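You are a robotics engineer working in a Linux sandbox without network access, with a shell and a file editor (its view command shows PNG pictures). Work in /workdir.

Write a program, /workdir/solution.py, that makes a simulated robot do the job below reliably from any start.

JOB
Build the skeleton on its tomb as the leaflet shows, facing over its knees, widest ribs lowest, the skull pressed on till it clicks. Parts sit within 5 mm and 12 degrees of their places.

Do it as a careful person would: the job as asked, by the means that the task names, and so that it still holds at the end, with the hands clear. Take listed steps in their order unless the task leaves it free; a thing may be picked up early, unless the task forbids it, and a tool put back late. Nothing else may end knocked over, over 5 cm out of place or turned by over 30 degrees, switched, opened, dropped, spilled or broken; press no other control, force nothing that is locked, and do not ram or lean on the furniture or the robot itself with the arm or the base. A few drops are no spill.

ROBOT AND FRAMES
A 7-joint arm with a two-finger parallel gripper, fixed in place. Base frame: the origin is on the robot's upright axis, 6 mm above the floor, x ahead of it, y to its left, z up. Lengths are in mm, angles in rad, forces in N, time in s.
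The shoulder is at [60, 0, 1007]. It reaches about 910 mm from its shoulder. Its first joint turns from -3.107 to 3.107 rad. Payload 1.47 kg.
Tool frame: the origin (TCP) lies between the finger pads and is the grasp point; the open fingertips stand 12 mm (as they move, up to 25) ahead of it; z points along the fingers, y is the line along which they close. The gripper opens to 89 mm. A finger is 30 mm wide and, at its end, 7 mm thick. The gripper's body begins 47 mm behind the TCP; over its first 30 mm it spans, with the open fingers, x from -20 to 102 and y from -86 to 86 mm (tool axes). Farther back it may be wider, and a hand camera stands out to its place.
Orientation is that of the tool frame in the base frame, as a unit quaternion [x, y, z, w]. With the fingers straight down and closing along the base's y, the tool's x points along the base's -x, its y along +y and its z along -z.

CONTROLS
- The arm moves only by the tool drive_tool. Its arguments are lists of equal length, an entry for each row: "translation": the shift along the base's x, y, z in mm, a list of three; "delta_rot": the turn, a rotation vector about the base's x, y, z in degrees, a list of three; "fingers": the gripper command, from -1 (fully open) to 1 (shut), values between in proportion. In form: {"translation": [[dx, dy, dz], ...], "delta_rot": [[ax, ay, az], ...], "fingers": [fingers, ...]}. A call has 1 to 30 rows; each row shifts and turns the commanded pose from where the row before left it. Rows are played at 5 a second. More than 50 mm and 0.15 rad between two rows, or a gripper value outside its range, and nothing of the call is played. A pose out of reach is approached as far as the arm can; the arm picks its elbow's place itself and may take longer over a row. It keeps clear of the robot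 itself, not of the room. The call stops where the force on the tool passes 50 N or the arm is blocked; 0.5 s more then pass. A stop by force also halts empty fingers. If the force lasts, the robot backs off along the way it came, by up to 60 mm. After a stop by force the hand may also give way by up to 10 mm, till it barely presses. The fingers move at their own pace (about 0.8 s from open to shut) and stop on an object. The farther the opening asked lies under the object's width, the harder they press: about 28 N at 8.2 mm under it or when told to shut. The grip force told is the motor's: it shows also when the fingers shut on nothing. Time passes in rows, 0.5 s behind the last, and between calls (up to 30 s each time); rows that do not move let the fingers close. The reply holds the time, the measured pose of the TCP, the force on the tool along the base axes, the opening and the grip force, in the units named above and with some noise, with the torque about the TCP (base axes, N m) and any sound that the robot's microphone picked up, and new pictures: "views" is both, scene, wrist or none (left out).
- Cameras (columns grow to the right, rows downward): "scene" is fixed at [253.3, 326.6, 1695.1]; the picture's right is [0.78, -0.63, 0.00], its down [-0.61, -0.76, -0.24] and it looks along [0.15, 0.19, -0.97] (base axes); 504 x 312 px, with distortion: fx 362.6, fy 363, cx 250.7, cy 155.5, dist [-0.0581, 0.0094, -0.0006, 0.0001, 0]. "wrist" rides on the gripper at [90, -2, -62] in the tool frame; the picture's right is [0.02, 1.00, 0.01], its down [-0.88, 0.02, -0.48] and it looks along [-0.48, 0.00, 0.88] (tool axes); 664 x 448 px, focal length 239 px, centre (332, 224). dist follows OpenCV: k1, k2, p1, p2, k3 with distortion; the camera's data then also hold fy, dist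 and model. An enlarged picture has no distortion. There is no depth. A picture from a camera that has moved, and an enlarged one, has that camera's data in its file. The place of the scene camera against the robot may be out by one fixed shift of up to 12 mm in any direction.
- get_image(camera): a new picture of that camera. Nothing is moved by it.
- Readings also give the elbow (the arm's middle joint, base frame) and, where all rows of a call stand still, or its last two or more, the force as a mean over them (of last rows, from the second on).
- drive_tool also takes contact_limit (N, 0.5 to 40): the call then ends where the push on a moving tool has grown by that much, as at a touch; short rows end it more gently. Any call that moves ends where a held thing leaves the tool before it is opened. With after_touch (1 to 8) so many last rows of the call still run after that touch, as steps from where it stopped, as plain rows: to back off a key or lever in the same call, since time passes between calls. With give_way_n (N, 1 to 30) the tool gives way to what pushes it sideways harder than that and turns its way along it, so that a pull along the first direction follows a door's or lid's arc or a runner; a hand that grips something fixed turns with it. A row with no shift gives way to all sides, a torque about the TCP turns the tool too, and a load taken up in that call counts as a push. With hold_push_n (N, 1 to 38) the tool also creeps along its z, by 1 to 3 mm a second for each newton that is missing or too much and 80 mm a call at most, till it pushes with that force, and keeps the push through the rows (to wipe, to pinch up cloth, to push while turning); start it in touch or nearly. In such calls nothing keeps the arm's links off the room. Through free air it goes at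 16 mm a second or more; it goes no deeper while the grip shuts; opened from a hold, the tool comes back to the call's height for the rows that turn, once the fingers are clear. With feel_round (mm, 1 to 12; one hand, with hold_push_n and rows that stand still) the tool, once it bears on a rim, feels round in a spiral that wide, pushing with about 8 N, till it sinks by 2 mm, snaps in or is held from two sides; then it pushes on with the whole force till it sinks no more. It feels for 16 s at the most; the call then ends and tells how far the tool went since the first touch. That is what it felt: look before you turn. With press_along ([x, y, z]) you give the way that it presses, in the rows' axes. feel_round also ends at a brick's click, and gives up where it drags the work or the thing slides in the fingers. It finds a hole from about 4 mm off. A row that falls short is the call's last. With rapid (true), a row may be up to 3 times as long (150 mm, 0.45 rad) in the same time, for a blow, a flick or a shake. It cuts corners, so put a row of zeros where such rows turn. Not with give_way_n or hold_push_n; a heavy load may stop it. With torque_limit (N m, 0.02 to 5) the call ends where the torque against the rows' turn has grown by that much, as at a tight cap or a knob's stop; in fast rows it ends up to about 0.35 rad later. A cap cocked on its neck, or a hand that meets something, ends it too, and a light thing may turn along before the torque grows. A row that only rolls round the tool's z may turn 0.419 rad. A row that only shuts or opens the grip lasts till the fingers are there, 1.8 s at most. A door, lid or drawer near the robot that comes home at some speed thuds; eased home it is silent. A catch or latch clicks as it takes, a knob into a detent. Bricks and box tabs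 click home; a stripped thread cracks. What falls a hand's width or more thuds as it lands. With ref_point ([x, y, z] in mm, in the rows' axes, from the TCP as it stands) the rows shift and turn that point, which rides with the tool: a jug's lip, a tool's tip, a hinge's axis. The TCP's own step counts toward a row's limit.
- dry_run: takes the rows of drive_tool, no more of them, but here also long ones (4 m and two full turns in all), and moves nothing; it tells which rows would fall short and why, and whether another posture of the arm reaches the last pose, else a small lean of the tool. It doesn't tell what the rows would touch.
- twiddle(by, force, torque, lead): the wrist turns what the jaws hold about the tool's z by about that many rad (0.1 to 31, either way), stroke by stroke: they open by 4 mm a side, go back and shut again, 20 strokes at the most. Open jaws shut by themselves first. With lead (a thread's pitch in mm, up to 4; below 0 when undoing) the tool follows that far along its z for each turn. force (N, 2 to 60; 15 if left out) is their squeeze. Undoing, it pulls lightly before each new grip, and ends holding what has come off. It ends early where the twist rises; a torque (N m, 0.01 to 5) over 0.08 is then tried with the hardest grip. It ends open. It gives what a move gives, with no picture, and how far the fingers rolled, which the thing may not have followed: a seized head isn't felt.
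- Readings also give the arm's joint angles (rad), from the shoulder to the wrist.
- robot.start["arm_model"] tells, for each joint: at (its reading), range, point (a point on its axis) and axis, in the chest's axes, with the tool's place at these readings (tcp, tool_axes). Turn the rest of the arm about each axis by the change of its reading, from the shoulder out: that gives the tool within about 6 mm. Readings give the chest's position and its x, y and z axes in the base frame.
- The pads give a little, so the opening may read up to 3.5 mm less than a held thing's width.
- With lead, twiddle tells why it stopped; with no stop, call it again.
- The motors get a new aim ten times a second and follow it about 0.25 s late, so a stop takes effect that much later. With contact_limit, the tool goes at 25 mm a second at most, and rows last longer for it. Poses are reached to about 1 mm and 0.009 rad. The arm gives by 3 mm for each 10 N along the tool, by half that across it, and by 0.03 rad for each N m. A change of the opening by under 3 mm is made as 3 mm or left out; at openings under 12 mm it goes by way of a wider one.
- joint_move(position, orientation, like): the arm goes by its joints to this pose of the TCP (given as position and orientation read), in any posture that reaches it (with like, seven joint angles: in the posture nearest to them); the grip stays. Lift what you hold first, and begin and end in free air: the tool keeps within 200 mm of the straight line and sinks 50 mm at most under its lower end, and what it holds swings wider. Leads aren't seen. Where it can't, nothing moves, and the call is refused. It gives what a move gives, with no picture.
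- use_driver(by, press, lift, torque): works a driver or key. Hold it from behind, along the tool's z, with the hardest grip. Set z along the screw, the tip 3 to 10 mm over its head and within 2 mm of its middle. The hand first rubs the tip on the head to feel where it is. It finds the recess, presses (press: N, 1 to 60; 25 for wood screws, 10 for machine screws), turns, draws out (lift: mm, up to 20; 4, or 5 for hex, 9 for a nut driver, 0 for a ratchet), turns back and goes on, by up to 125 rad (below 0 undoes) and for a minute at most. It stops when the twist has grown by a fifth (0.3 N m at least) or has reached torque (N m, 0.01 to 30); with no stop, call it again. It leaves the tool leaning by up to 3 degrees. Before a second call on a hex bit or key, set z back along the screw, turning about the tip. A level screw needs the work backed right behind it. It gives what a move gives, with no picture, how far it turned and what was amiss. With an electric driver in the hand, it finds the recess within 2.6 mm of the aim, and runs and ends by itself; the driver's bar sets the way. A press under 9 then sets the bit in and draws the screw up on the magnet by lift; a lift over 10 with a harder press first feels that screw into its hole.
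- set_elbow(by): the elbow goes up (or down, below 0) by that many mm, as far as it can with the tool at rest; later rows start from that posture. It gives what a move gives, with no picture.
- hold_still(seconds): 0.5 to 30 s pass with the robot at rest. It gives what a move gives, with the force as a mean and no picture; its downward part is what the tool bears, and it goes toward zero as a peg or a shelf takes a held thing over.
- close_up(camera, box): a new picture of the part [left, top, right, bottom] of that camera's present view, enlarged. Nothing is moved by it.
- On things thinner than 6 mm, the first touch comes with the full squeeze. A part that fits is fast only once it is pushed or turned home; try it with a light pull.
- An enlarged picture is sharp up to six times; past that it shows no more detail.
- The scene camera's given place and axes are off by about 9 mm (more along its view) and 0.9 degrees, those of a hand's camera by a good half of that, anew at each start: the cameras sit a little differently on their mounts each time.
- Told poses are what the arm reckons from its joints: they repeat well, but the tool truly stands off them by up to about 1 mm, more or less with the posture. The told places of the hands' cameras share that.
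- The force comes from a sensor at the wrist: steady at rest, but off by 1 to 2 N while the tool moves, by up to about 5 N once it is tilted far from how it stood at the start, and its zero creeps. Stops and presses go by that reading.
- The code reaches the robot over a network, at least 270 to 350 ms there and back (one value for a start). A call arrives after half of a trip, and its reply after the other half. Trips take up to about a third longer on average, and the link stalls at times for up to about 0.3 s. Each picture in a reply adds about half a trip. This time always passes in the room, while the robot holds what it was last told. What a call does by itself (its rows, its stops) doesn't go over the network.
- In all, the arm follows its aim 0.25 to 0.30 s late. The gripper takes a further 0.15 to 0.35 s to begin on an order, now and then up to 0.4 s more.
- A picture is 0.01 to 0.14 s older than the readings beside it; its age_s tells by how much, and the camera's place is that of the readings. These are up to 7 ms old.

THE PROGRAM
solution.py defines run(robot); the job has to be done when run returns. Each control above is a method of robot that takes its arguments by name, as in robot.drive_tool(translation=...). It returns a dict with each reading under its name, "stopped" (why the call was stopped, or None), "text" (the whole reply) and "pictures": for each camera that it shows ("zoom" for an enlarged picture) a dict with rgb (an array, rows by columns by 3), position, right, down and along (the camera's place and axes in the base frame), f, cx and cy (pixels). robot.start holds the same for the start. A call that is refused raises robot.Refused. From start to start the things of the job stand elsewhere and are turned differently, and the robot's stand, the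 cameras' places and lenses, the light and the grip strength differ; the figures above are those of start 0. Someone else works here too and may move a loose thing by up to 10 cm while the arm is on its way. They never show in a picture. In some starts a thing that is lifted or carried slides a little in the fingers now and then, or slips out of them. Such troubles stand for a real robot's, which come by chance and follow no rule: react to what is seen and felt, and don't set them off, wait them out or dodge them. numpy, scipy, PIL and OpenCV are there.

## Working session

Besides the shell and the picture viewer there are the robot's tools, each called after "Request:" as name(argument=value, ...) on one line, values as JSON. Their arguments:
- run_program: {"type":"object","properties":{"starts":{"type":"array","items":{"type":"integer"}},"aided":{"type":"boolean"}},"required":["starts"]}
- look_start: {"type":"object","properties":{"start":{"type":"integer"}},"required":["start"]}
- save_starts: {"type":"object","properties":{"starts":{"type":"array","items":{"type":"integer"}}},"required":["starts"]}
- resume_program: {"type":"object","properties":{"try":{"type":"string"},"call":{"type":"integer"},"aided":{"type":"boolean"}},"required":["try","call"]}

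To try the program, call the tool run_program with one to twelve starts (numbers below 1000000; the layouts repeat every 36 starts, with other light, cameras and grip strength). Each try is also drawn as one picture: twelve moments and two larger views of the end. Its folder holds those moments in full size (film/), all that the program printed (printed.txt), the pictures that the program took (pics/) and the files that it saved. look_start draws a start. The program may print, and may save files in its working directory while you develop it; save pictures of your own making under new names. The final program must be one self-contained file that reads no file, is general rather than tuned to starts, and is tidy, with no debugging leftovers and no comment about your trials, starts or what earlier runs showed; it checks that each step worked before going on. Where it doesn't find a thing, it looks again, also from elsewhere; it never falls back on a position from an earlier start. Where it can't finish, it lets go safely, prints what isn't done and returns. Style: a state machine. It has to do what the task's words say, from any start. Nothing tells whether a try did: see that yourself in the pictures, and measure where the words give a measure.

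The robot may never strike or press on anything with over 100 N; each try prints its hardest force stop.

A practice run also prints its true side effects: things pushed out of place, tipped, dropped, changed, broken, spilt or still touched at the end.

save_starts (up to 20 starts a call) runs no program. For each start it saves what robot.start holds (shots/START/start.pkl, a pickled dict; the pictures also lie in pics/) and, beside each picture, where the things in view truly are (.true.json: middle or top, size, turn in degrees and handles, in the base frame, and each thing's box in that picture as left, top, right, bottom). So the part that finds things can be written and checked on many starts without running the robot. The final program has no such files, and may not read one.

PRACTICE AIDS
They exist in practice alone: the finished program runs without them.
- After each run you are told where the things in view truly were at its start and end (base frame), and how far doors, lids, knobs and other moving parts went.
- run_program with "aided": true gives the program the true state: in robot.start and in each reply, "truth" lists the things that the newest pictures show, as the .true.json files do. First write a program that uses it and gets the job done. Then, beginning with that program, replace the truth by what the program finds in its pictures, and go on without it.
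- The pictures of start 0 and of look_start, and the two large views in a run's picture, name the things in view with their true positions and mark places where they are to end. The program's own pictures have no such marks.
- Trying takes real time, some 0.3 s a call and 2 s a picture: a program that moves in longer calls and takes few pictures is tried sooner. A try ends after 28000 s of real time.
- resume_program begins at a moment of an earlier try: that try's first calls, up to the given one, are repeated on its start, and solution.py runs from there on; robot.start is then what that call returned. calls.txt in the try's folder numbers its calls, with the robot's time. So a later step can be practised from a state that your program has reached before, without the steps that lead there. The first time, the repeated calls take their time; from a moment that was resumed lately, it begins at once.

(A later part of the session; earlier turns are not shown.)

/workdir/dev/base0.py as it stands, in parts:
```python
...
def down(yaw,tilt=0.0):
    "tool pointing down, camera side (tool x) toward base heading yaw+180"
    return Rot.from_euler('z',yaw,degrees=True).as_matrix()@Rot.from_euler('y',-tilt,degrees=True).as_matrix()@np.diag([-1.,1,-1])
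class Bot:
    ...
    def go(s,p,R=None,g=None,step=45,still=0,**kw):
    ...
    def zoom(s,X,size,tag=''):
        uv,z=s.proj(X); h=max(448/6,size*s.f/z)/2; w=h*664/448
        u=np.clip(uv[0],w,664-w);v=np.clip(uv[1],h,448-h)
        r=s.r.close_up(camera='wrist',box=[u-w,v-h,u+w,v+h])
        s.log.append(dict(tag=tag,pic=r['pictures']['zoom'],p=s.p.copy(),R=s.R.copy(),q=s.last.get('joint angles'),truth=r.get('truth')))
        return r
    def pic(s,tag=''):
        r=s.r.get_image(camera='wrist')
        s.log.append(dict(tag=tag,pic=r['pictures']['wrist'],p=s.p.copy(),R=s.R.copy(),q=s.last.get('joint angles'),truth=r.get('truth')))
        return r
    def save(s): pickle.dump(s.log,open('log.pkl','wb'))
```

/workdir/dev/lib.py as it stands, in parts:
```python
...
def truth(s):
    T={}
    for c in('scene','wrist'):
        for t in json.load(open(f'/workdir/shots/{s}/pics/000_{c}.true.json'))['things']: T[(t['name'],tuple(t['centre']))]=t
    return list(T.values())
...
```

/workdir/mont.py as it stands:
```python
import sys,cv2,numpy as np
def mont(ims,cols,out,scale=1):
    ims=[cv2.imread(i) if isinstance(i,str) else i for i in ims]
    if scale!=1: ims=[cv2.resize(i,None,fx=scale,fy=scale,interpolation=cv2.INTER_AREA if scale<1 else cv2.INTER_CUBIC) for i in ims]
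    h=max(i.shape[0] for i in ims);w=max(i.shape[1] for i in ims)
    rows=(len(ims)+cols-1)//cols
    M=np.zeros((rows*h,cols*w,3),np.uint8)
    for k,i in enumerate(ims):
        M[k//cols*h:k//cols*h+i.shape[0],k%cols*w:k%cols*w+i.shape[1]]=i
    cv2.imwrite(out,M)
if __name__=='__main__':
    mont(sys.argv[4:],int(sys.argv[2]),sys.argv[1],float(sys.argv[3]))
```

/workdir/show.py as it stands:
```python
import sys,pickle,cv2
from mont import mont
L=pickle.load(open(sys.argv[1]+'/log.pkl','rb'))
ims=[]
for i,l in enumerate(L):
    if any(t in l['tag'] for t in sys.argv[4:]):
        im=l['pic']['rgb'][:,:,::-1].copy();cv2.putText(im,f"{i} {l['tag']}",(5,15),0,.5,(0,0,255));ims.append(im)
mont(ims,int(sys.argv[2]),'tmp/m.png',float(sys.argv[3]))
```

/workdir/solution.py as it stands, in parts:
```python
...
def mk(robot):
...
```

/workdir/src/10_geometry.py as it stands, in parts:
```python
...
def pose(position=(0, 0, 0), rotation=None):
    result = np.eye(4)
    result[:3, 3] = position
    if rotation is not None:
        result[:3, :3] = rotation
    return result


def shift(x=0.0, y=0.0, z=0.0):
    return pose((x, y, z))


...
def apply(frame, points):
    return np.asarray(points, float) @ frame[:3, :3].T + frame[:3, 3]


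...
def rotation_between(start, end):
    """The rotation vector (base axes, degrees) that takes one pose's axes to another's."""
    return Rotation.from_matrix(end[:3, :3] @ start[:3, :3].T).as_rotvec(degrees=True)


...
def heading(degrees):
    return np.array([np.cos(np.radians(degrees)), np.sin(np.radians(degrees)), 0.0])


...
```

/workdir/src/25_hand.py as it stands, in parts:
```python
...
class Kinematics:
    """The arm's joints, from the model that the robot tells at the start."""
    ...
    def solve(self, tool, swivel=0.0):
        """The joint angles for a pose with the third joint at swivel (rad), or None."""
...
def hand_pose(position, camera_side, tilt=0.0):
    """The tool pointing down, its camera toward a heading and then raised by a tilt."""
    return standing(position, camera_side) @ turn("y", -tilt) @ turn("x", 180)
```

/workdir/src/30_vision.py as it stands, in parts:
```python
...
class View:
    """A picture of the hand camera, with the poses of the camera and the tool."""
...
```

```bash
cd /workdir && cat > src/50_arm.py <<'EOF'
# ---------------------------------------------------------------- the robot's controls

class Setback(Exception):
    """A step did not work out."""


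def camera_pose(picture):
    axes = np.array([picture["right"], picture["down"], picture["along"]], float).T
    return pose(picture["position"], Rotation.from_matrix(axes).as_matrix())


class Arm:
    """Moves the tool between poses and takes pictures with the hand camera."""

    WIDEST = 88.9

    def __init__(self, robot):
        self.robot = robot
        self.model = Kinematics(robot.start)
        self.fingers = -1.0
        self.note(robot.start)
        self.aim = self.tool
        self.lens = robot.start["pictures"]["wrist"]
        self.mount = inv(self.tool) @ camera_pose(self.lens)
        self.correction = np.eye(4)

    def note(self, reply):
        self.tool = pose(reply["position"], Rotation.from_quat(reply["orientation"]).as_matrix())
        self.joints = np.array(reply["joint angles"], float)
        self.opening = float(reply["opening"])
        self.force = np.array(reply.get("mean force", reply["force"]), float)
        return reply

    def drive(self, *targets, stride=40.0, still=0, **options):
        """Move straight from pose to pose, stride mm in a row. Gives the last reply."""
        rows = []
        for target in targets:
            way, twist = target[:3, 3] - self.aim[:3, 3], rotation_between(self.aim, target)
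            count = int(np.ceil(max(norm(way) / stride, norm(twist) / 8.0, 1e-3)))
            rows += [np.r_[way, twist] / count] * count
            self.aim = target
        rows = np.array(rows + [np.zeros(6)] * still)
        for batch in np.array_split(rows, -(-len(rows) // 30)):
            reply = self.note(self.robot.drive_tool(
                translation=batch[:, :3].tolist(), delta_rot=batch[:, 3:].tolist(),
                fingers=[self.fingers] * len(batch), **options))
            if reply["stopped"] or any("out of reach" in key for key in reply):
                self.aim = self.tool
                break
        return reply

    def set_opening(self, opening):
        """Ask for an opening; the fingers go there during the next rows."""
        self.fingers = float(np.clip(1 - 2 * opening / self.WIDEST, -1, 1))

    def swing(self, target, joints):
        """Go to a pose by the joints."""
        self.note(self.robot.joint_move(position=target[:3, 3].tolist(), like=joints.tolist(),
                                        orientation=Rotation.from_matrix(target[:3, :3]).as_quat().tolist()))
        self.aim = target

    def view(self, picture):
        told = camera_pose(picture)
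        return View(picture, told @ self.correction, told @ inv(self.mount), self.opening)

    def look(self, points, margin=0.0):
        """An enlarged picture of the part of the view that holds the points, and a margin in mm."""
        local = apply(inv(self.tool @ self.mount @ self.correction), points)
        depth = np.maximum(local[:, 2:], 20.0)
        size = np.array(self.lens["rgb"].shape[1::-1], float)
        low = np.maximum(self.lens["f"] * ((local[:, :2] - margin) / depth).min(0) + size / 2, 0)
        high = np.minimum(self.lens["f"] * ((local[:, :2] + margin) / depth).max(0) + size / 2, size)
        half = size / 2 * np.clip(((high - low) / size).max(), 1 / 6, 1)
        middle = np.clip((low + high) / 2, half, size - half)
        reply = self.robot.close_up(camera="wrist", box=np.r_[middle - half, middle + half].tolist())
        return self.view(reply["pictures"]["zoom"])


EOF
cat > dev/e7.py <<'EOF'
np.set_printoptions(precision=2,suppress=True,linewidth=200)
def run(robot):
    a=Arm(robot);K=a.model
    for r,d,sw in ((550,0,0),(550,140,0),(550,160,1.2),(550,180,1.2),(550,180,1.5),(550,180,-1.4),(650,180,1.3),(450,180,1.45)):
        T=hand_pose(K.shoulder*[1,1,0]+r*heading(0)+[0,0,960],d);q=K.solve(T,sw)
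        if q is None: print('noik');continue
        try: a.swing(T,q)
        except robot.Refused as e: print(e);continue
        print(r,d,sw,a.joints)
        a.drive(still=3);e=[a.tool[:3,3]-a.aim[:3,3]]
        a.drive(shift(z=-100)@T,still=2);e.append(a.tool[:3,3]-a.aim[:3,3]);print('   ',a.joints)
        for k in (105,110,115):
            r=a.drive(shift(z=-k)@T,stride=2,still=1,contact_limit=5);e.append(a.tool[:3,3]-a.aim[:3,3])
        a.drive(still=25);e.append(a.tool[:3,3]-a.aim[:3,3]);print('   ',a.joints,r['elbow'],rotation_between(a.aim,a.tool))
        print('   ',*np.round(e,1))
        a.drive(T)
    print(r['text'])
EOF
cat > mk.sh <<'EOF'
#!/bin/bash
# mk.sh [extra files]: build solution.py from src (+ dev extras)
cd /workdir; cat src/*.py "$@" > solution.py; python3 -m py_compile solution.py
EOF
chmod +x mk.sh; ./mk.sh dev/e7.py
```

```text
(no output)
```

Request:
run_program(starts=[0], aided=true)

```text
start 0: the program crashed; ended at 139 s after 56 calls; force stops 0; side effects: none; picture: runs/011_start0/film.png
truly, at the start (base frame, mm): stone tomb middle [404.0, 500.0, 820.0], turned -55.0 degrees; pelvis middle [270.0, 467.0, 743.0], turned -118.0 degrees; vertebra middle [485.0, 615.0, 739.0], turned -90.0 degrees; vertebra middle [305.0, 521.0, 739.0], turned -53.0 degrees; wide rib ring middle [216.0, 669.0, 740.0], turned -150.0 degrees; middle rib ring middle [442.0, 313.0, 740.0], turned -125.0 degrees; narrow rib ring middle [564.0, 457.0, 740.0], turned 90.0 degrees; shoulder bone middle [506.0, 586.0, 740.0], turned 27.0 degrees; skeleton leg middle [248.0, 603.0, 777.0], turned -46.0 degrees; skeleton arm middle [315.0, 641.0, 826.0], turned -46.0 degrees; skeleton leg middle [280.0, 569.0, 777.0],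 turned -46.0 degrees; skeleton arm middle [346.0, 670.0, 826.0], turned -46.0 degrees; skull middle [337.0, 389.0, 756.0], turned 44.0 degrees
truly, at the end (base frame, mm): stone tomb middle [404.0, 500.0, 820.0], turned -55.0 degrees; pelvis middle [270.0, 467.0, 743.0], turned -118.0 degrees; vertebra middle [485.0, 615.0, 739.0], turned -90.0 degrees; vertebra middle [305.0, 521.0, 739.0], turned -53.0 degrees; wide rib ring middle [216.0, 669.0, 740.0], turned -150.0 degrees; middle rib ring middle [442.0, 313.0, 740.0], turned -125.0 degrees; narrow rib ring middle [564.0, 457.0, 740.0], turned 90.0 degrees; shoulder bone middle [506.0, 586.0, 740.0], turned 27.0 degrees; skeleton leg middle [248.0, 603.0, 777.0], turned -46.0 degrees; skeleton arm middle [315.0, 641.0, 826.0], turned -46.0 degrees; skeleton leg middle [280.0, 569.0, 777.0], turned -46.0 degrees; skeleton arm middle [346.0, 670.0, 826.0], turned -46.0 degrees; skull middle [337.0, 389.0, 756.0], turned 44.0 degrees
550 0 0 [ 0.01  0.27 -0.01  1.72  0.01  1.15 -0.01]
    [ 0.01  0.38 -0.01  1.87  0.01  0.89 -0.01]
    [ 0.01  0.4  -0.01  1.88  0.01  0.86 -0.01] [223.2, 1.0, 1256.0] [ 0.11 -0.23  0.23]
    [ 0.  -0.2  0.2] [-0.4 -0.6 -0.3] [-0.1 -0.3 -0.1] [ 0.1 -0.3 -0.2] [-0.4 -0.1  0.1] [-0.4 -0.1  0.2]
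550 140 0 [-0.02  0.27  0.02  1.72 -0.01  1.15 -2.44]
    [-0.02  0.38  0.03  1.86 -0.01  0.9  -2.44]
    [-0.02  0.41  0.03  1.87 -0.01  0.86 -2.44] [223.8, -3.1, 1256.1] [-0.    0.    0.01]
    [-0.7  0.2 -0.4] [-0.5 -0.1 -0.7] [-0.1  0.1  0.3] [ 0.2 -0.1 -0.1] [ 0.1  0.2 -0.7] [ 0.2  0.2 -0.4]
550 160 1.2 [-0.94  0.55  1.18  1.69 -0.53  1.26 -2.44]
    [-0.88  0.66  1.05  1.83 -0.65  1.05 -2.36]
    [-0.86  0.68  1.02  1.84 -0.68  1.03 -2.35] [226.9, -126.0, 1218.0] [ 0.02  0.11 -0.15]
    [0.1 0.1 0.1] [-0.4 -0.1  0. ] [-0.2 -0.1 -0.7] [ 0.1 -0.1  0.2] [-0.3  0.2 -0.2] [-0.2  0.2  0. ]
550 180 1.2 [-0.96  0.59  1.23  1.68 -0.58  1.29 -2.76]
    [-0.91  0.69  1.1   1.82 -0.7   1.08 -2.68]
    [-0.89  0.71  1.07  1.83 -0.72  1.05 -2.67] [229.0, -135.1, 1212.0] [-0.    0.11 -0.11]
    [ 0.3  0.  -0.2] [-0.1  0.3  0.2] [-0.2  0.   0.5] [ 0.3  0.  -0.1] [ 0.   0.  -0.6] [ 0.  -0.1 -0.4]
550 180 1.5 [-1.04  0.84  1.48  1.66 -0.84  1.44 -2.61]
    [-1.02  0.94  1.34  1.79 -0.97  1.26 -2.54]
    [-1.01  0.95  1.32  1.8  -0.99  1.23 -2.54] [234.1, -182.1, 1166.0] [-0.  0.  0.]
    [-0.3  0.   0.3] [-0.2  0.2 -0.1] [ 0.3 -0.1  0.2] [-0.4 -0.2 -0.4] [-0.3 -0.1  0.2] [-0.2 -0.2  0.3]
550 180 -1.4 [ 1.02  0.74 -1.39  1.67  0.74  1.38  2.66]
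    [ 0.99  0.83 -1.25  1.8   0.86  1.18  2.6 ]
    [ 0.98  0.85 -1.22  1.81  0.88  1.15  2.59] [231.2, 164.0, 1186.9] [-0.    0.11  0.11]
    [0.1 0.1 0.1] [-0.3  0.  -0.1] [-0.4 -0.1  0.1] [ 0.2  0.5 -0.4] [-0.2  0.2  0. ] [-0.3  0.2  0. ]
650 180 1.3 [-0.59  0.99  1.23  1.07 -0.91  1.59 -2.76]
    [-0.66  1.09  1.19  1.25 -0.99  1.4  -2.69]
    [-0.66  1.11  1.17  1.27 -1.    1.37 -2.68] [305.1, -127.0, 1118.9] [-0.    0.   -0.11]
    [-0.1 -0.1  0.2] [-0.1 -0.1  0. ] [ 0.2  0.  -0.3] [ 0.2 -0.2  0.3] [ 0.4  0.2 -0.2] [ 0.4  0.2 -0.1]
noik
Traceback (most recent call last):
  File "solution.py", line 586, in run
    print(r['text'])
          ~^^^^^^^^
TypeError: 'int' object is not subscriptable
```

```bash
cd /workdir && cat dev/e5.py | head -60; python3 -c "
import sys;sys.path.insert(0,'dev')
from lib import *
for t in truth(5): print(t['name'],t['centre'],t['size'],t['yaw'],t['foot_top_z'])
"
```

```text
SURV=[(45,560,180,30),(22,540,180,30),(30,400,100,10),(48,420,60,0),(66,420,270,10),(70,560,180,30),(47,400,180,30),(45,520,290,20)]
def survey(b,jm):
    for az,r,dl,t in SURV:
        a=np.radians(az)
        if jm([60+r*np.cos(a),r*np.sin(a),1030],down(az+dl,-t)): b.pic('cal')
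def run(robot):
    b,K,jm,szoom,sc=mk(robot)
    survey(b,jm)
    T=robot.start['truth']
    def look(X,yaw,elev,dist,tilt,size,tag):
        a=np.radians(yaw);e=np.radians(elev);R=down(yaw,-tilt)
        c=np.array(X)+dist*np.array([-np.cos(a)*np.cos(e),-np.sin(a)*np.cos(e),np.sin(e)]);p=c-R@b.cp
        up=p.copy();up[2]=max(p[2],1010)
        if not jm(up,R): return
        b.go(p,R,still=2,contact_limit=8);b.zoom(X,size,tag);b.go(up)
    X=[161,437,763]
    look(X,16,90,200,30,55,'skull')
    for yaw,el in((16,30),(16,50),(106,30),(61,35),(150,40),(196,55),(-30,40)): look(X,yaw,el,230 if el<45 else 200,0,55,'skull')
    X=[258,450,785]
    look(X,-128,90,260,30,110,'leg')
    for yaw,el in((142,35),(-38,35),(100,35),(20,35)): look(X,yaw,el,240,0,110,'leg')
    X=[317,530,840]
    look(X,-128,90,210,30,100,'arm')
    for yaw,el in((142,35),(-38,30),(100,35),(20,35)): look(X,yaw,el,220,0,100,'arm')
    # pick leg and arm
    for nm,c,yaw,z in(('leg',np.array([277,435.])+8*np.array([np.cos(.907),np.sin(.907)]),-128,836),('arm',np.array([303,512.]),-38,866)):
        R=down(yaw);jm([*c,1000],R);b.go(b.p,g=.3,still=5)
        r=b.go([*c,z],R,contact_limit=6);print(r['text']);b.zoom([*c,z-15],90,nm+'h')
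        r=b.go(b.p,g=1,still=6);print(r['text']);b.zoom([*c,z-15],90,nm+'h')
        r=b.go([*c,z+30],step=5);print(r['text']);r=b.go([*c,1000]);b.zoom(b.p-[0,0,15],100,nm+'h')
        X=np.array([40,520,1130.]);al=X-sc['position'];al/=np.linalg.norm(al)
        zz=np.array([0,0,-1.]);zz-=al*(zz@al);zz/=np.linalg.norm(zz)
        for y in (al,np.cross(al,zz),-np.cross(al,zz)):
            R2=np.array([np.cross(y,zz),y,zz]).T
            if jm(X-40*zz,R2): szoom(X,120,nm+'s')
        jm([*c,1020],R);r=b.go([*c,z+30],R,still=2);r=b.go([*c,z],step=3,contact_limit=8);print(r['text'])
        b.go(b.p,g=.3,still=5);b.go([*c,1000])
    c=[161,437];R=down(16);jm([*c,1000],R);b.go(b.p,g=-.4,still=5);b.go([*c,830]);r=b.go([*c,778],contact_limit=6);r=b.go(b.p,g=1,still=6);print(r['text'])
    b.go([*c,1000]);b.zoom(b.p-[0,0,15],60,'skullh')
    for y in (al,np.cross(al,zz),-np.cross(al,zz)):
        R2=np.array([np.cross(y,zz),y,zz]).T
        if jm(X-15*zz,R2): szoom(X,80,'skulls')
    z3=zz-.8*al;z3/=np.linalg.norm(z3)
    for y in (np.cross(al,zz),-np.cross(al,zz)):
        R2=np.array([np.cross(y,z3),y,z3]).T
        if jm(X-15*z3,R2): szoom(X,80,'skulls')
    b.save()
stone tomb [510.0, 379.0, 829.0] [120.0, 80.0, 179.0] 101.0 [740.0, 919.0]
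pelvis [272.0, 305.0, 750.0] [58.0, 22.0, 20.0] 58.0 [740.0, 760.0]
vertebra [466.0, 214.0, 746.0] [21.0, 21.0, 11.0] -34.0 [740.0, 751.0]
vertebra [464.0, 498.0, 746.0] [21.0, 21.0, 11.0] 94.0 [740.0, 751.0]
wide rib ring [186.0, 595.0, 747.0] [57.0, 46.0, 14.0] 150.0 [740.0, 754.0]
middle rib ring [310.0, 242.0, 747.0] [47.0, 43.0, 14.0] -44.0 [740.0, 754.0]
narrow rib ring [537.0, 271.0, 747.0] [38.0, 40.0, 14.0] 5.0 [740.0, 754.0]
shoulder bone [349.0, 323.0, 747.0] [84.0, 18.0, 13.0] -35.0 [740.0, 753.0]
skeleton leg [240.0, 464.0, 785.0] [16.0, 85.0, 79.0] -38.0 [743.0, 826.0]
skeleton arm [303.0, 512.0, 836.0] [56.0, 15.0, 80.0] -38.0 [794.0, 877.0]
skeleton leg [277.0, 435.0, 785.0] [16.0, 85.0, 79.0] -38.0 [743.0, 826.0]
skeleton arm [331.0, 547.0, 836.0] [56.0, 15.0, 80.0] -38.0 [794.0, 877.0]
skull [161.0, 437.0, 763.0] [41.0, 44.0, 46.0] -74.0 [740.0, 786.0]
limb holder [306.0, 510.0, 775.0] [90.0, 125.0, 70.0] -38.0 [740.0, 810.0]
pumpkin knob [287.0, 629.0, 755.0] [33.0, 33.0, 30.0] 170.0 [740.0, 771.0]
battery candle [190.0, 667.0, 777.0] [40.0, 40.0, 75.0] 145.0 [740.0, 815.0]
```

View /workdir/tmp/lay.png

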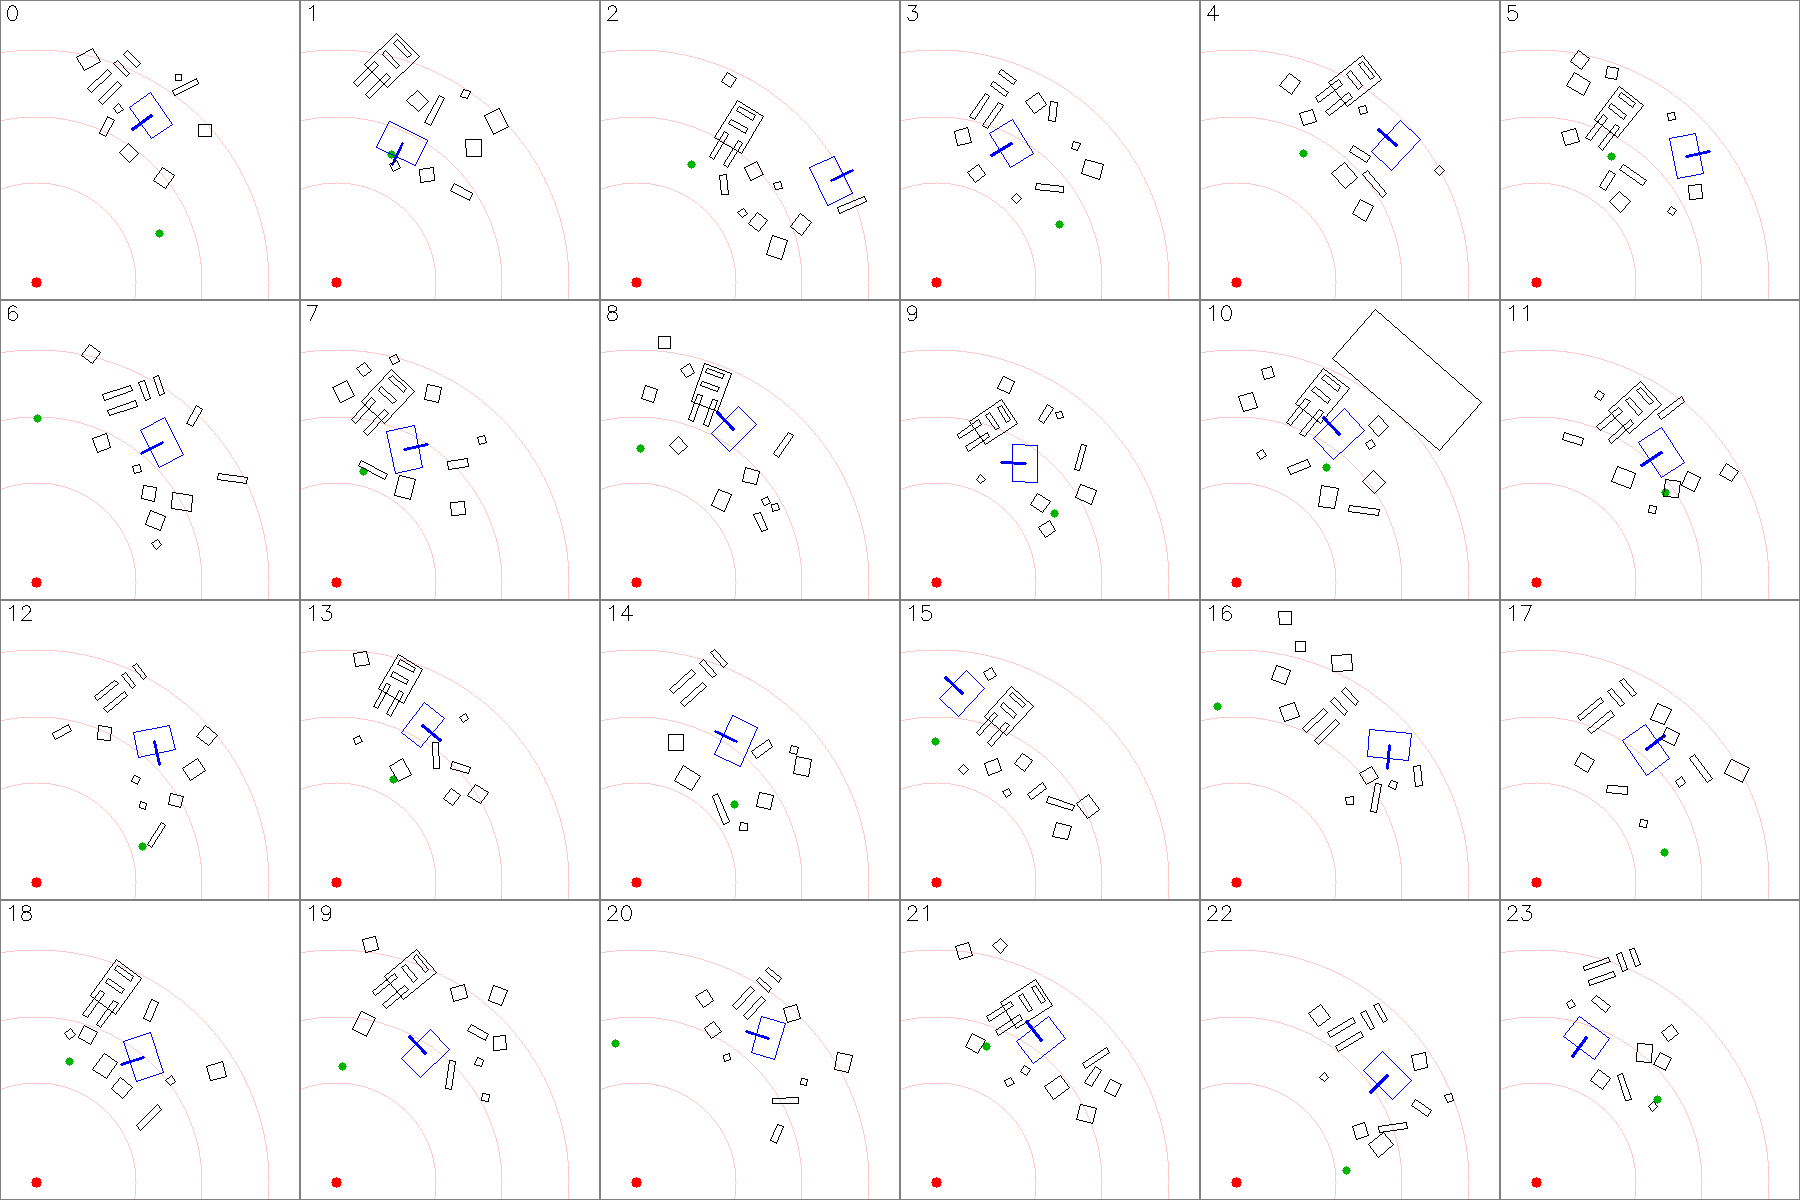

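```bash
cd /workdir && cat > dev/e8.py <<'EOF'
SURV=[(45,560,180,30),(22,540,180,30),(30,400,100,10),(48,420,60,0),(66,420,270,10),(70,560,180,30),(47,400,180,30),(45,520,290,20)]
def run(robot):
    b,K,jm,szoom,sc=mk(robot)
    for az,r,dl,t in SURV:
        a=np.radians(az)
        if jm([60+r*np.cos(a),r*np.sin(a),1030],down(az+dl,-t)): b.pic('cal')
    def look(X,yaw,elev,dist,tilt,size,tag):
        a=np.radians(yaw);e=np.radians(elev);R=down(yaw,-tilt)
        c=np.array(X)+dist*np.array([-np.cos(a)*np.cos(e),-np.sin(a)*np.cos(e),np.sin(e)]);p=c-R@b.cp
        p[2]=max(p[2],975);up=p.copy();up[2]=max(p[2],1010)
        if not jm(up,R): return
        b.go(p,R,g=-1,still=3);b.zoom(X,size,tag);b.go(up)
    for nm,c,yaw,z,to,z2,y2 in(('leg',np.array([277,435.])+8*np.array([np.cos(.907),np.sin(.907)]),-128,836,[400,420],836,-128),('arm',np.array([303,512.]),-38,866,[420,270],815,-128),('skull',[161,437],16,778,[170,480],795,0)):
        R=down(yaw);jm([*c,1000],R);b.go(b.p,g=.3 if nm!='skull' else -.4,still=5)
        r=b.go([*c,z],R,contact_limit=6);r=b.go(b.p,g=1,still=6)
        r=b.go([*c,z+30],step=5);b.go([*c,1000])
        R2=down(y2) if nm!='skull' else down(-100,-45)
        jm([*to,1000],R2);b.go([*to,z2+30],R2);b.go([*to,z2],R2,contact_limit=6);r=b.go(b.p,g=-.5,still=5);r=b.go([*to,1000]);print(r['text'])
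        jm([*to,1000],down(-130,-20));r=b.pic('x')
        t=min([t for t in r['truth'] if nm in t['name']],key=lambda t:np.linalg.norm(np.array(t['centre'][:2])-to));print(t)
        for yaw,el,tl in((-130,90,30),(-40,55,10),(140,55,10),(30,55,10),(-130,55,10)): look(t['centre'],yaw,el,330,tl,110,nm)
    R=down(-169);c=np.array([510,379.])+14*np.array([np.cos(np.radians(191)),np.sin(np.radians(191))])
    jm([*c,1000],R);b.go(b.p,g=.3,still=5);b.go([*c,885],contact_limit=6);r=b.go(b.p,g=1,still=8);print(r['text'])
    r=b.go([*c,895],step=2,still=4);print(r['text'])
    r=b.go([*(c+[70,0]),895],down(-125),step=10,still=4);print(r['text'])
    r=b.go([*(c+[70,0]),880],step=2,contact_limit=8);print(r['text'])
    r=b.go(b.p,g=.3,still=5);b.go([*b.p[:2],1000]);b.pic('x')
    b.save()
EOF
cat dev/base0.py dev/kin.py dev/e8.py > solution.py
```

```text
(no output)
```

Request:
run_program(starts=[5], aided=true)

```text
start 5: the program ran to its end; ended at 316 s after 158 calls; force stops 0; side effects: none; picture: runs/012_start5/film.png
truly, at the start (base frame, mm): stone tomb middle [510.0, 379.0, 829.0], turned 101.0 degrees; pelvis middle [272.0, 305.0, 750.0], turned 58.0 degrees; vertebra middle [466.0, 214.0, 746.0], turned -34.0 degrees; vertebra middle [464.0, 498.0, 746.0], turned 94.0 degrees; wide rib ring middle [186.0, 595.0, 747.0], turned 150.0 degrees; middle rib ring middle [310.0, 242.0, 747.0], turned -44.0 degrees; narrow rib ring middle [537.0, 271.0, 747.0], turned 5.0 degrees; shoulder bone middle [349.0, 323.0, 747.0], turned -35.0 degrees; skeleton leg middle [240.0, 464.0, 785.0], turned -38.0 degrees; skeleton arm middle [303.0, 512.0, 836.0], turned -38.0 degrees; skeleton leg middle [277.0, 435.0, 785.0], turned -38.0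 degrees; skeleton arm middle [331.0, 547.0, 836.0], turned -38.0 degrees; skull middle [161.0, 437.0, 763.0], turned -74.0 degrees; limb holder middle [306.0, 510.0, 775.0], turned -38.0 degrees; pumpkin knob middle [287.0, 629.0, 755.0], turned 170.0 degrees; battery candle middle [190.0, 667.0, 777.0], turned 145.0 degrees
truly, at the end (base frame, mm): stone tomb middle [564.0, 373.0, 829.0], turned 144.0 degrees; pelvis middle [272.0, 305.0, 750.0], turned 58.0 degrees; vertebra middle [466.0, 214.0, 746.0], turned -34.0 degrees; vertebra middle [464.0, 498.0, 746.0], turned 94.0 degrees; wide rib ring middle [186.0, 595.0, 747.0], turned 150.0 degrees; middle rib ring middle [310.0, 242.0, 747.0], turned -44.0 degrees; narrow rib ring middle [537.0, 271.0, 747.0], turned 5.0 degrees; shoulder bone middle [349.0, 323.0, 747.0], turned -35.0 degrees; skeleton leg middle [240.0, 464.0, 785.0], turned -38.0 degrees; skeleton arm middle [394.0, 236.0, 759.0], turned -127.0 degrees; skeleton leg middle [408.0, 417.0, 748.0], turned 129.0 degrees; skeleton arm middle [330.0, 548.0, 836.0], turned -38.0 degrees; skull middle [138.0, 454.0, 762.0], turned 7.0 degrees; skeleton leaflet middle [589.0, 596.0, 883.0], turned -49.0 degrees; limb holder middle [306.0, 510.0, 775.0], turned -38.0 degrees; pumpkin knob middle [287.0, 629.0, 755.0], turned 170.0 degrees
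044, -0.394]
elbow: [45.2, -34.2, 1301.8]
joints allow a turn about the tool's z of: [4.014, -4.014]
chest position: [-0.1, 0.0, 1007.0]
chest axes: [[1.0, 0.0, 0.0], [0.0, 1.0, 0.0], [0.0, 0.0, 1.0]]
{'name': 'skull', 'centre': [138.0, 454.0, 762.0], 'size': [41.0, 44.0, 46.0], 'yaw': 7.0, 'tilt': 141, 'foot_top_z': [726.0, 798.0]}
time: 300.4
position: [495.7, 376.3, 884.9]
orientation: [0.995, 0.096, 0.0, 0.002]
force: [0.3, 2.1, -0.4]
mean force: [0.42, 1.16, -0.36]
wrist_torque: [0.08, 0.04, 0.0]
opening: 6.9
gripper_force: 27.9
joint angles: [0.702, 0.431, 0.014, 1.71, -0.01, 1.004, 0.529]
elbow: [189.0, 109.9, 1250.9]
joints allow a turn about the tool's z of: [3.142, -4.189]
chest position: [0.0, 0.0, 1007.0]
chest axes: [[1.0, 0.0, 0.0], [0.0, 1.0, -0.0001], [0.0, 0.0001, 1.0]]
time: 303.3
position: [496.3, 375.3, 890.5]
orientation: [0.995, 0.097, -0.001, -0.001]
force: [0.6, -0.2, -13.6]
mean force: [0.69, -0.07, -13.49]
wrist_torque: [0.02, 0.14, 0.0]
opening: 6.9
gripper_force: 27.8
joint angles: [0.696, 0.422, 0.016, 1.705, -0.005, 1.014, 0.52]
elbow: [187.9, 108.0, 1253.1]
joints allow a turn about the tool's z of: [3.142, -4.189]
chest position: [0.2, 0.2, 1007.0]
chest axes: [[1.0, 0.0, -0.0002], [0.0, 1.0, -0.0002], [0.0002, 0.0002, 1.0]]
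time: 307.4
position: [566.4, 376.8, 900.0]
orientation: [0.889, 0.458, -0.001, 0.0]
force: [0.5, -0.2, -13.9]
mean force: [0.51, -0.29, -13.8]
wrist_torque: [0.04, 0.09, 0.0]
opening: 6.9
gripper_force: 28.2
joint angles: [0.548, 0.614, 0.126, 1.381, -0.077, 1.152, -0.269]
elbow: [237.1, 115.9, 1216.0]
joints allow a turn about the tool's z of: [3.665, -2.967]
chest position: [0.2, 0.2, 1007.0]
chest axes: [[1.0, 0.0, -0.0003], [0.0, 1.0, -0.0002], [0.0003, 0.0002, 1.0]]
STOP stopped in row 9: the force on the tool changed by as much as was asked; the commanded pose now lies on the row's line, as far along as the tool got
time: 310.0
position: [566.2, 376.5, 892.0]
orientation: [0.889, 0.458, 0.0, -0.001]
force: [0.3, -0.5, -11.1]
wrist_torque: [0.02, 0.07, 0.01]
opening: 6.9
gripper_force: 28.6
joint angles: [0.548, 0.618, 0.126, 1.4, -0.079, 1.129, -0.269]
elbow: [237.9, 116.0, 1216.0]
joints allow a turn about the tool's z of: [3.665, -3.142]
chest position: [0.2, 0.1, 1007.0]
chest axes: [[1.0, 0.0, -0.0002], [0.0, 1.0, -0.0001], [0.0002, 0.0001, 1.0]]
stopped in row 9: the force on the tool changed by as much as was asked; the commanded pose now lies on the row's line, as far along as the tool got
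```

```bash
cd /workdir && grep -E "^\{|sound|thud" runs/012_start5/printed.txt; python3 show.py 012_start5 5 0.55 leg arm skull || python3 show.py runs/012_start5 5 0.55 leg arm skull
```

```text
{'name': 'skeleton leg', 'centre': [412.0, 417.0, 748.0], 'size': [16.0, 85.0, 79.0], 'yaw': 131.0, 'tilt': 91, 'foot_top_z': [738.0, 757.0]}
{'name': 'skeleton arm', 'centre': [394.0, 236.0, 759.0], 'size': [56.0, 15.0, 80.0], 'yaw': -127.0, 'tilt': 75, 'foot_top_z': [722.0, 797.0]}
{'name': 'skull', 'centre': [138.0, 454.0, 762.0], 'size': [41.0, 44.0, 46.0], 'yaw': 7.0, 'tilt': 141, 'foot_top_z': [726.0, 798.0]}Traceback (most recent call last):
  File "/workdir/show.py", line 3, in <module>
    L=pickle.load(open(sys.argv[1]+'/log.pkl','rb'))
                  ~~~~^^^^^^^^^^^^^^^^^^^^^^^^^^^^^
FileNotFoundError: [Errno 2] No such file or directory: '012_start5/log.pkl'
```

View /workdir/tmp/m.png

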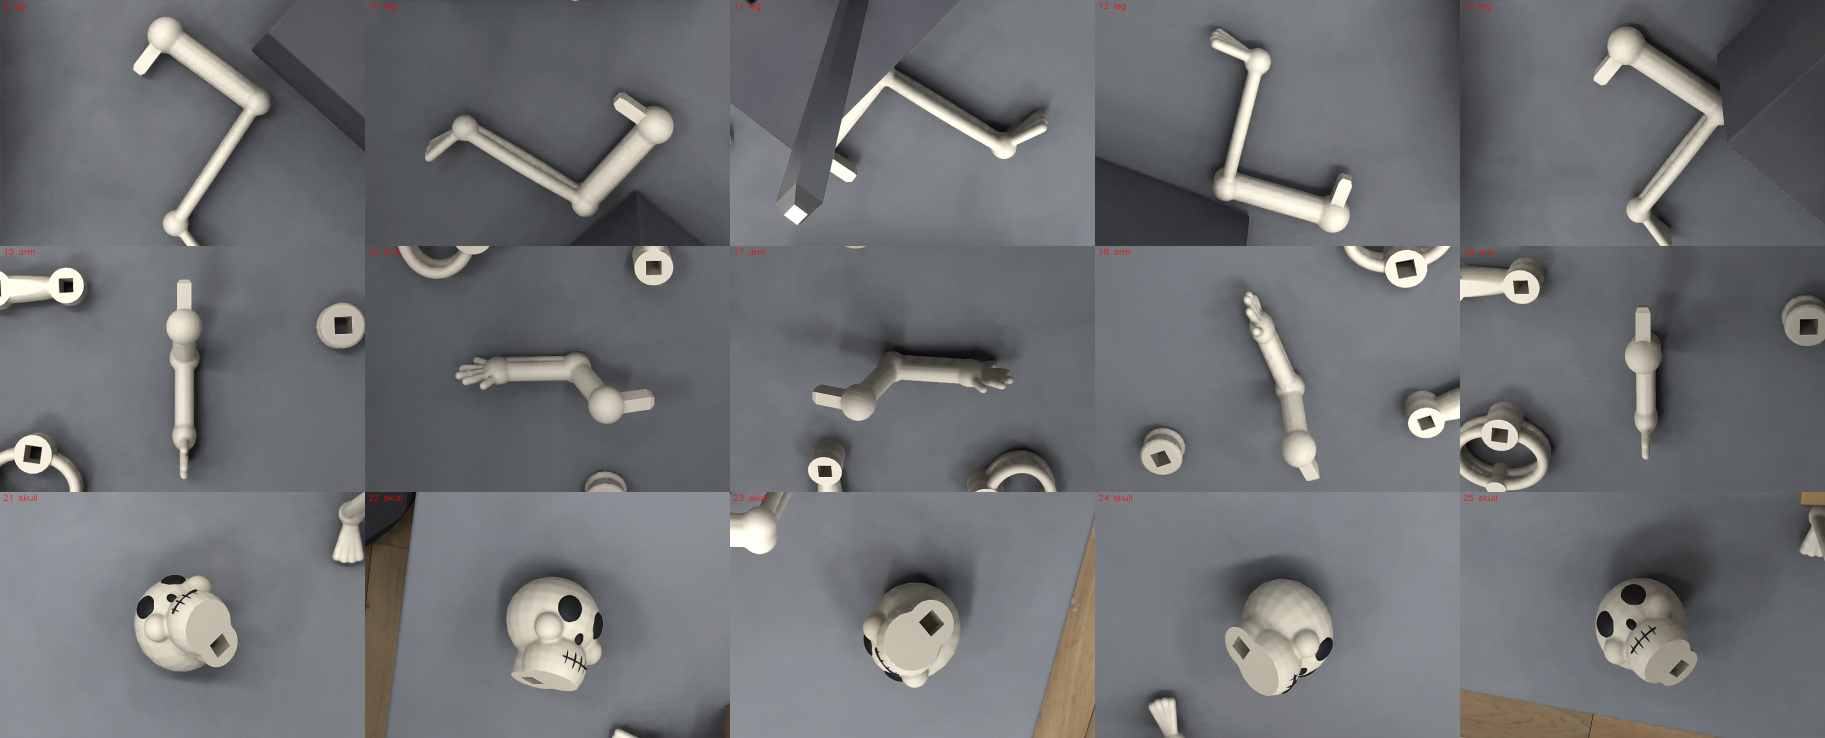

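```bash
cd /workdir && python3 - <<'EOF'
import sys;sys.path.insert(0,'dev')
from lib import *
ims=[]
for s in range(24):
    st=pickle.load(open(f'shots/{s}/start.pkl','rb'));ims.append(st['pictures']['scene']['rgb'][:,:,::-1].copy())
mont(ims,6,'tmp/m.png',.6)
EOF
```

```text
(no output)
```

View /workdir/tmp/m.png

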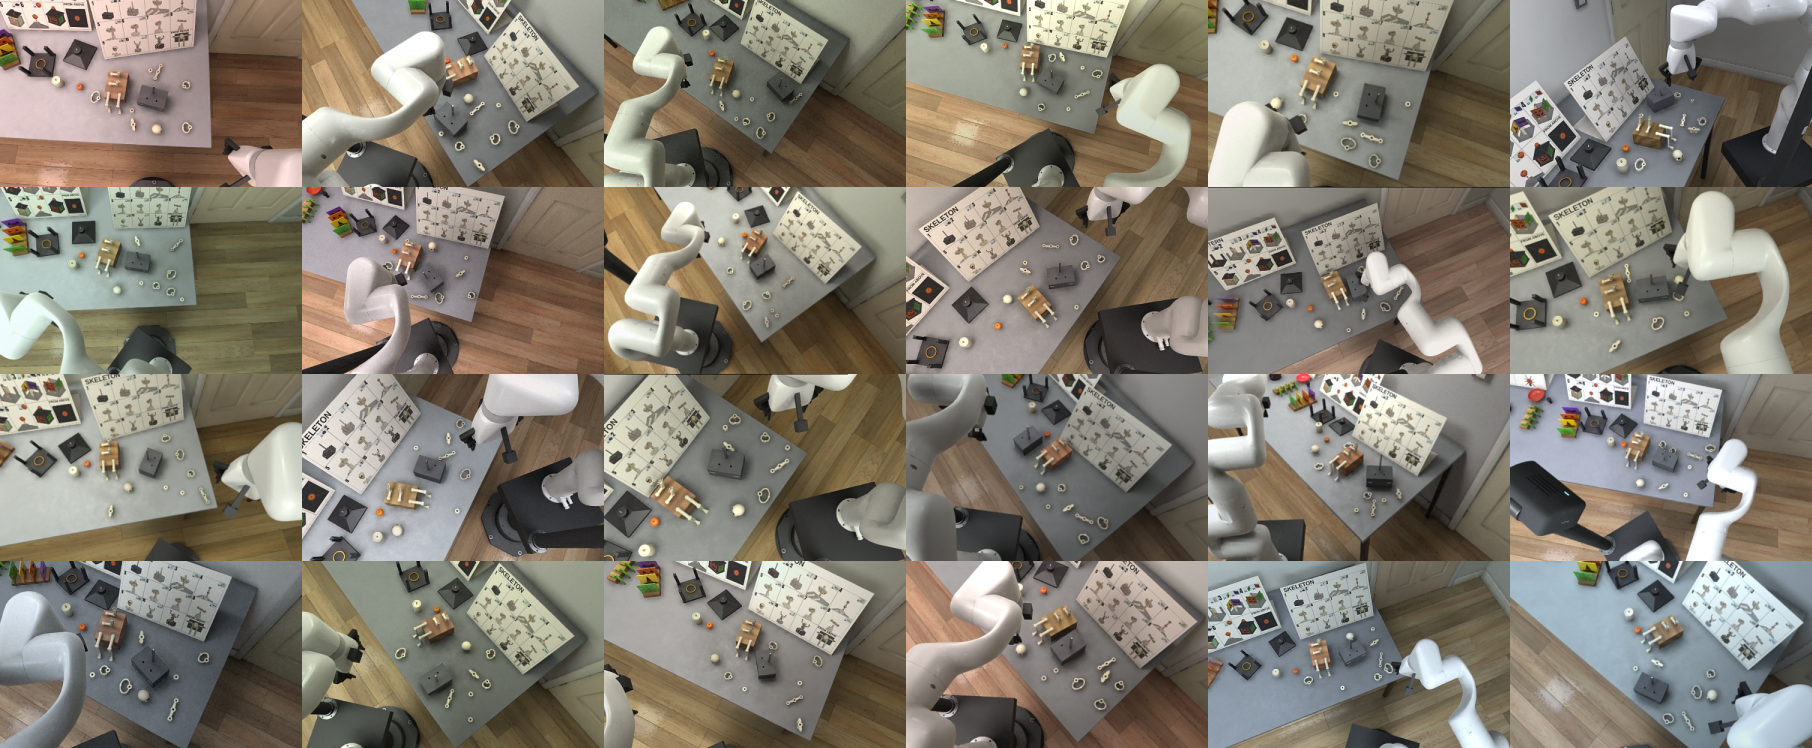

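Request:
save_starts(starts=[36,37,38,39,40,41,44,46,72,73,80,3605])

```text
shots/36: start.pkl, pics/000_scene.true.json, pics/000_wrist.true.json
shots/37: start.pkl, pics/000_scene.true.json, pics/000_wrist.true.json
shots/38: start.pkl, pics/000_scene.true.json, pics/000_wrist.true.json
shots/39: start.pkl, pics/000_scene.true.json, pics/000_wrist.true.json
shots/40: start.pkl, pics/000_scene.true.json, pics/000_wrist.true.json
shots/41: start.pkl, pics/000_scene.true.json, pics/000_wrist.true.json
shots/44: start.pkl, pics/000_scene.true.json, pics/000_wrist.true.json
shots/46: start.pkl, pics/000_scene.true.json, pics/000_wrist.true.json
shots/72: start.pkl, pics/000_scene.true.json, pics/000_wrist.true.json
shots/73: start.pkl, pics/000_scene.true.json, pics/000_wrist.true.json
shots/80: start.pkl, pics/000_scene.true.json, pics/000_wrist.true.json
shots/3605: start.pkl, pics/000_scene.true.json, pics/000_wrist.true.json
```

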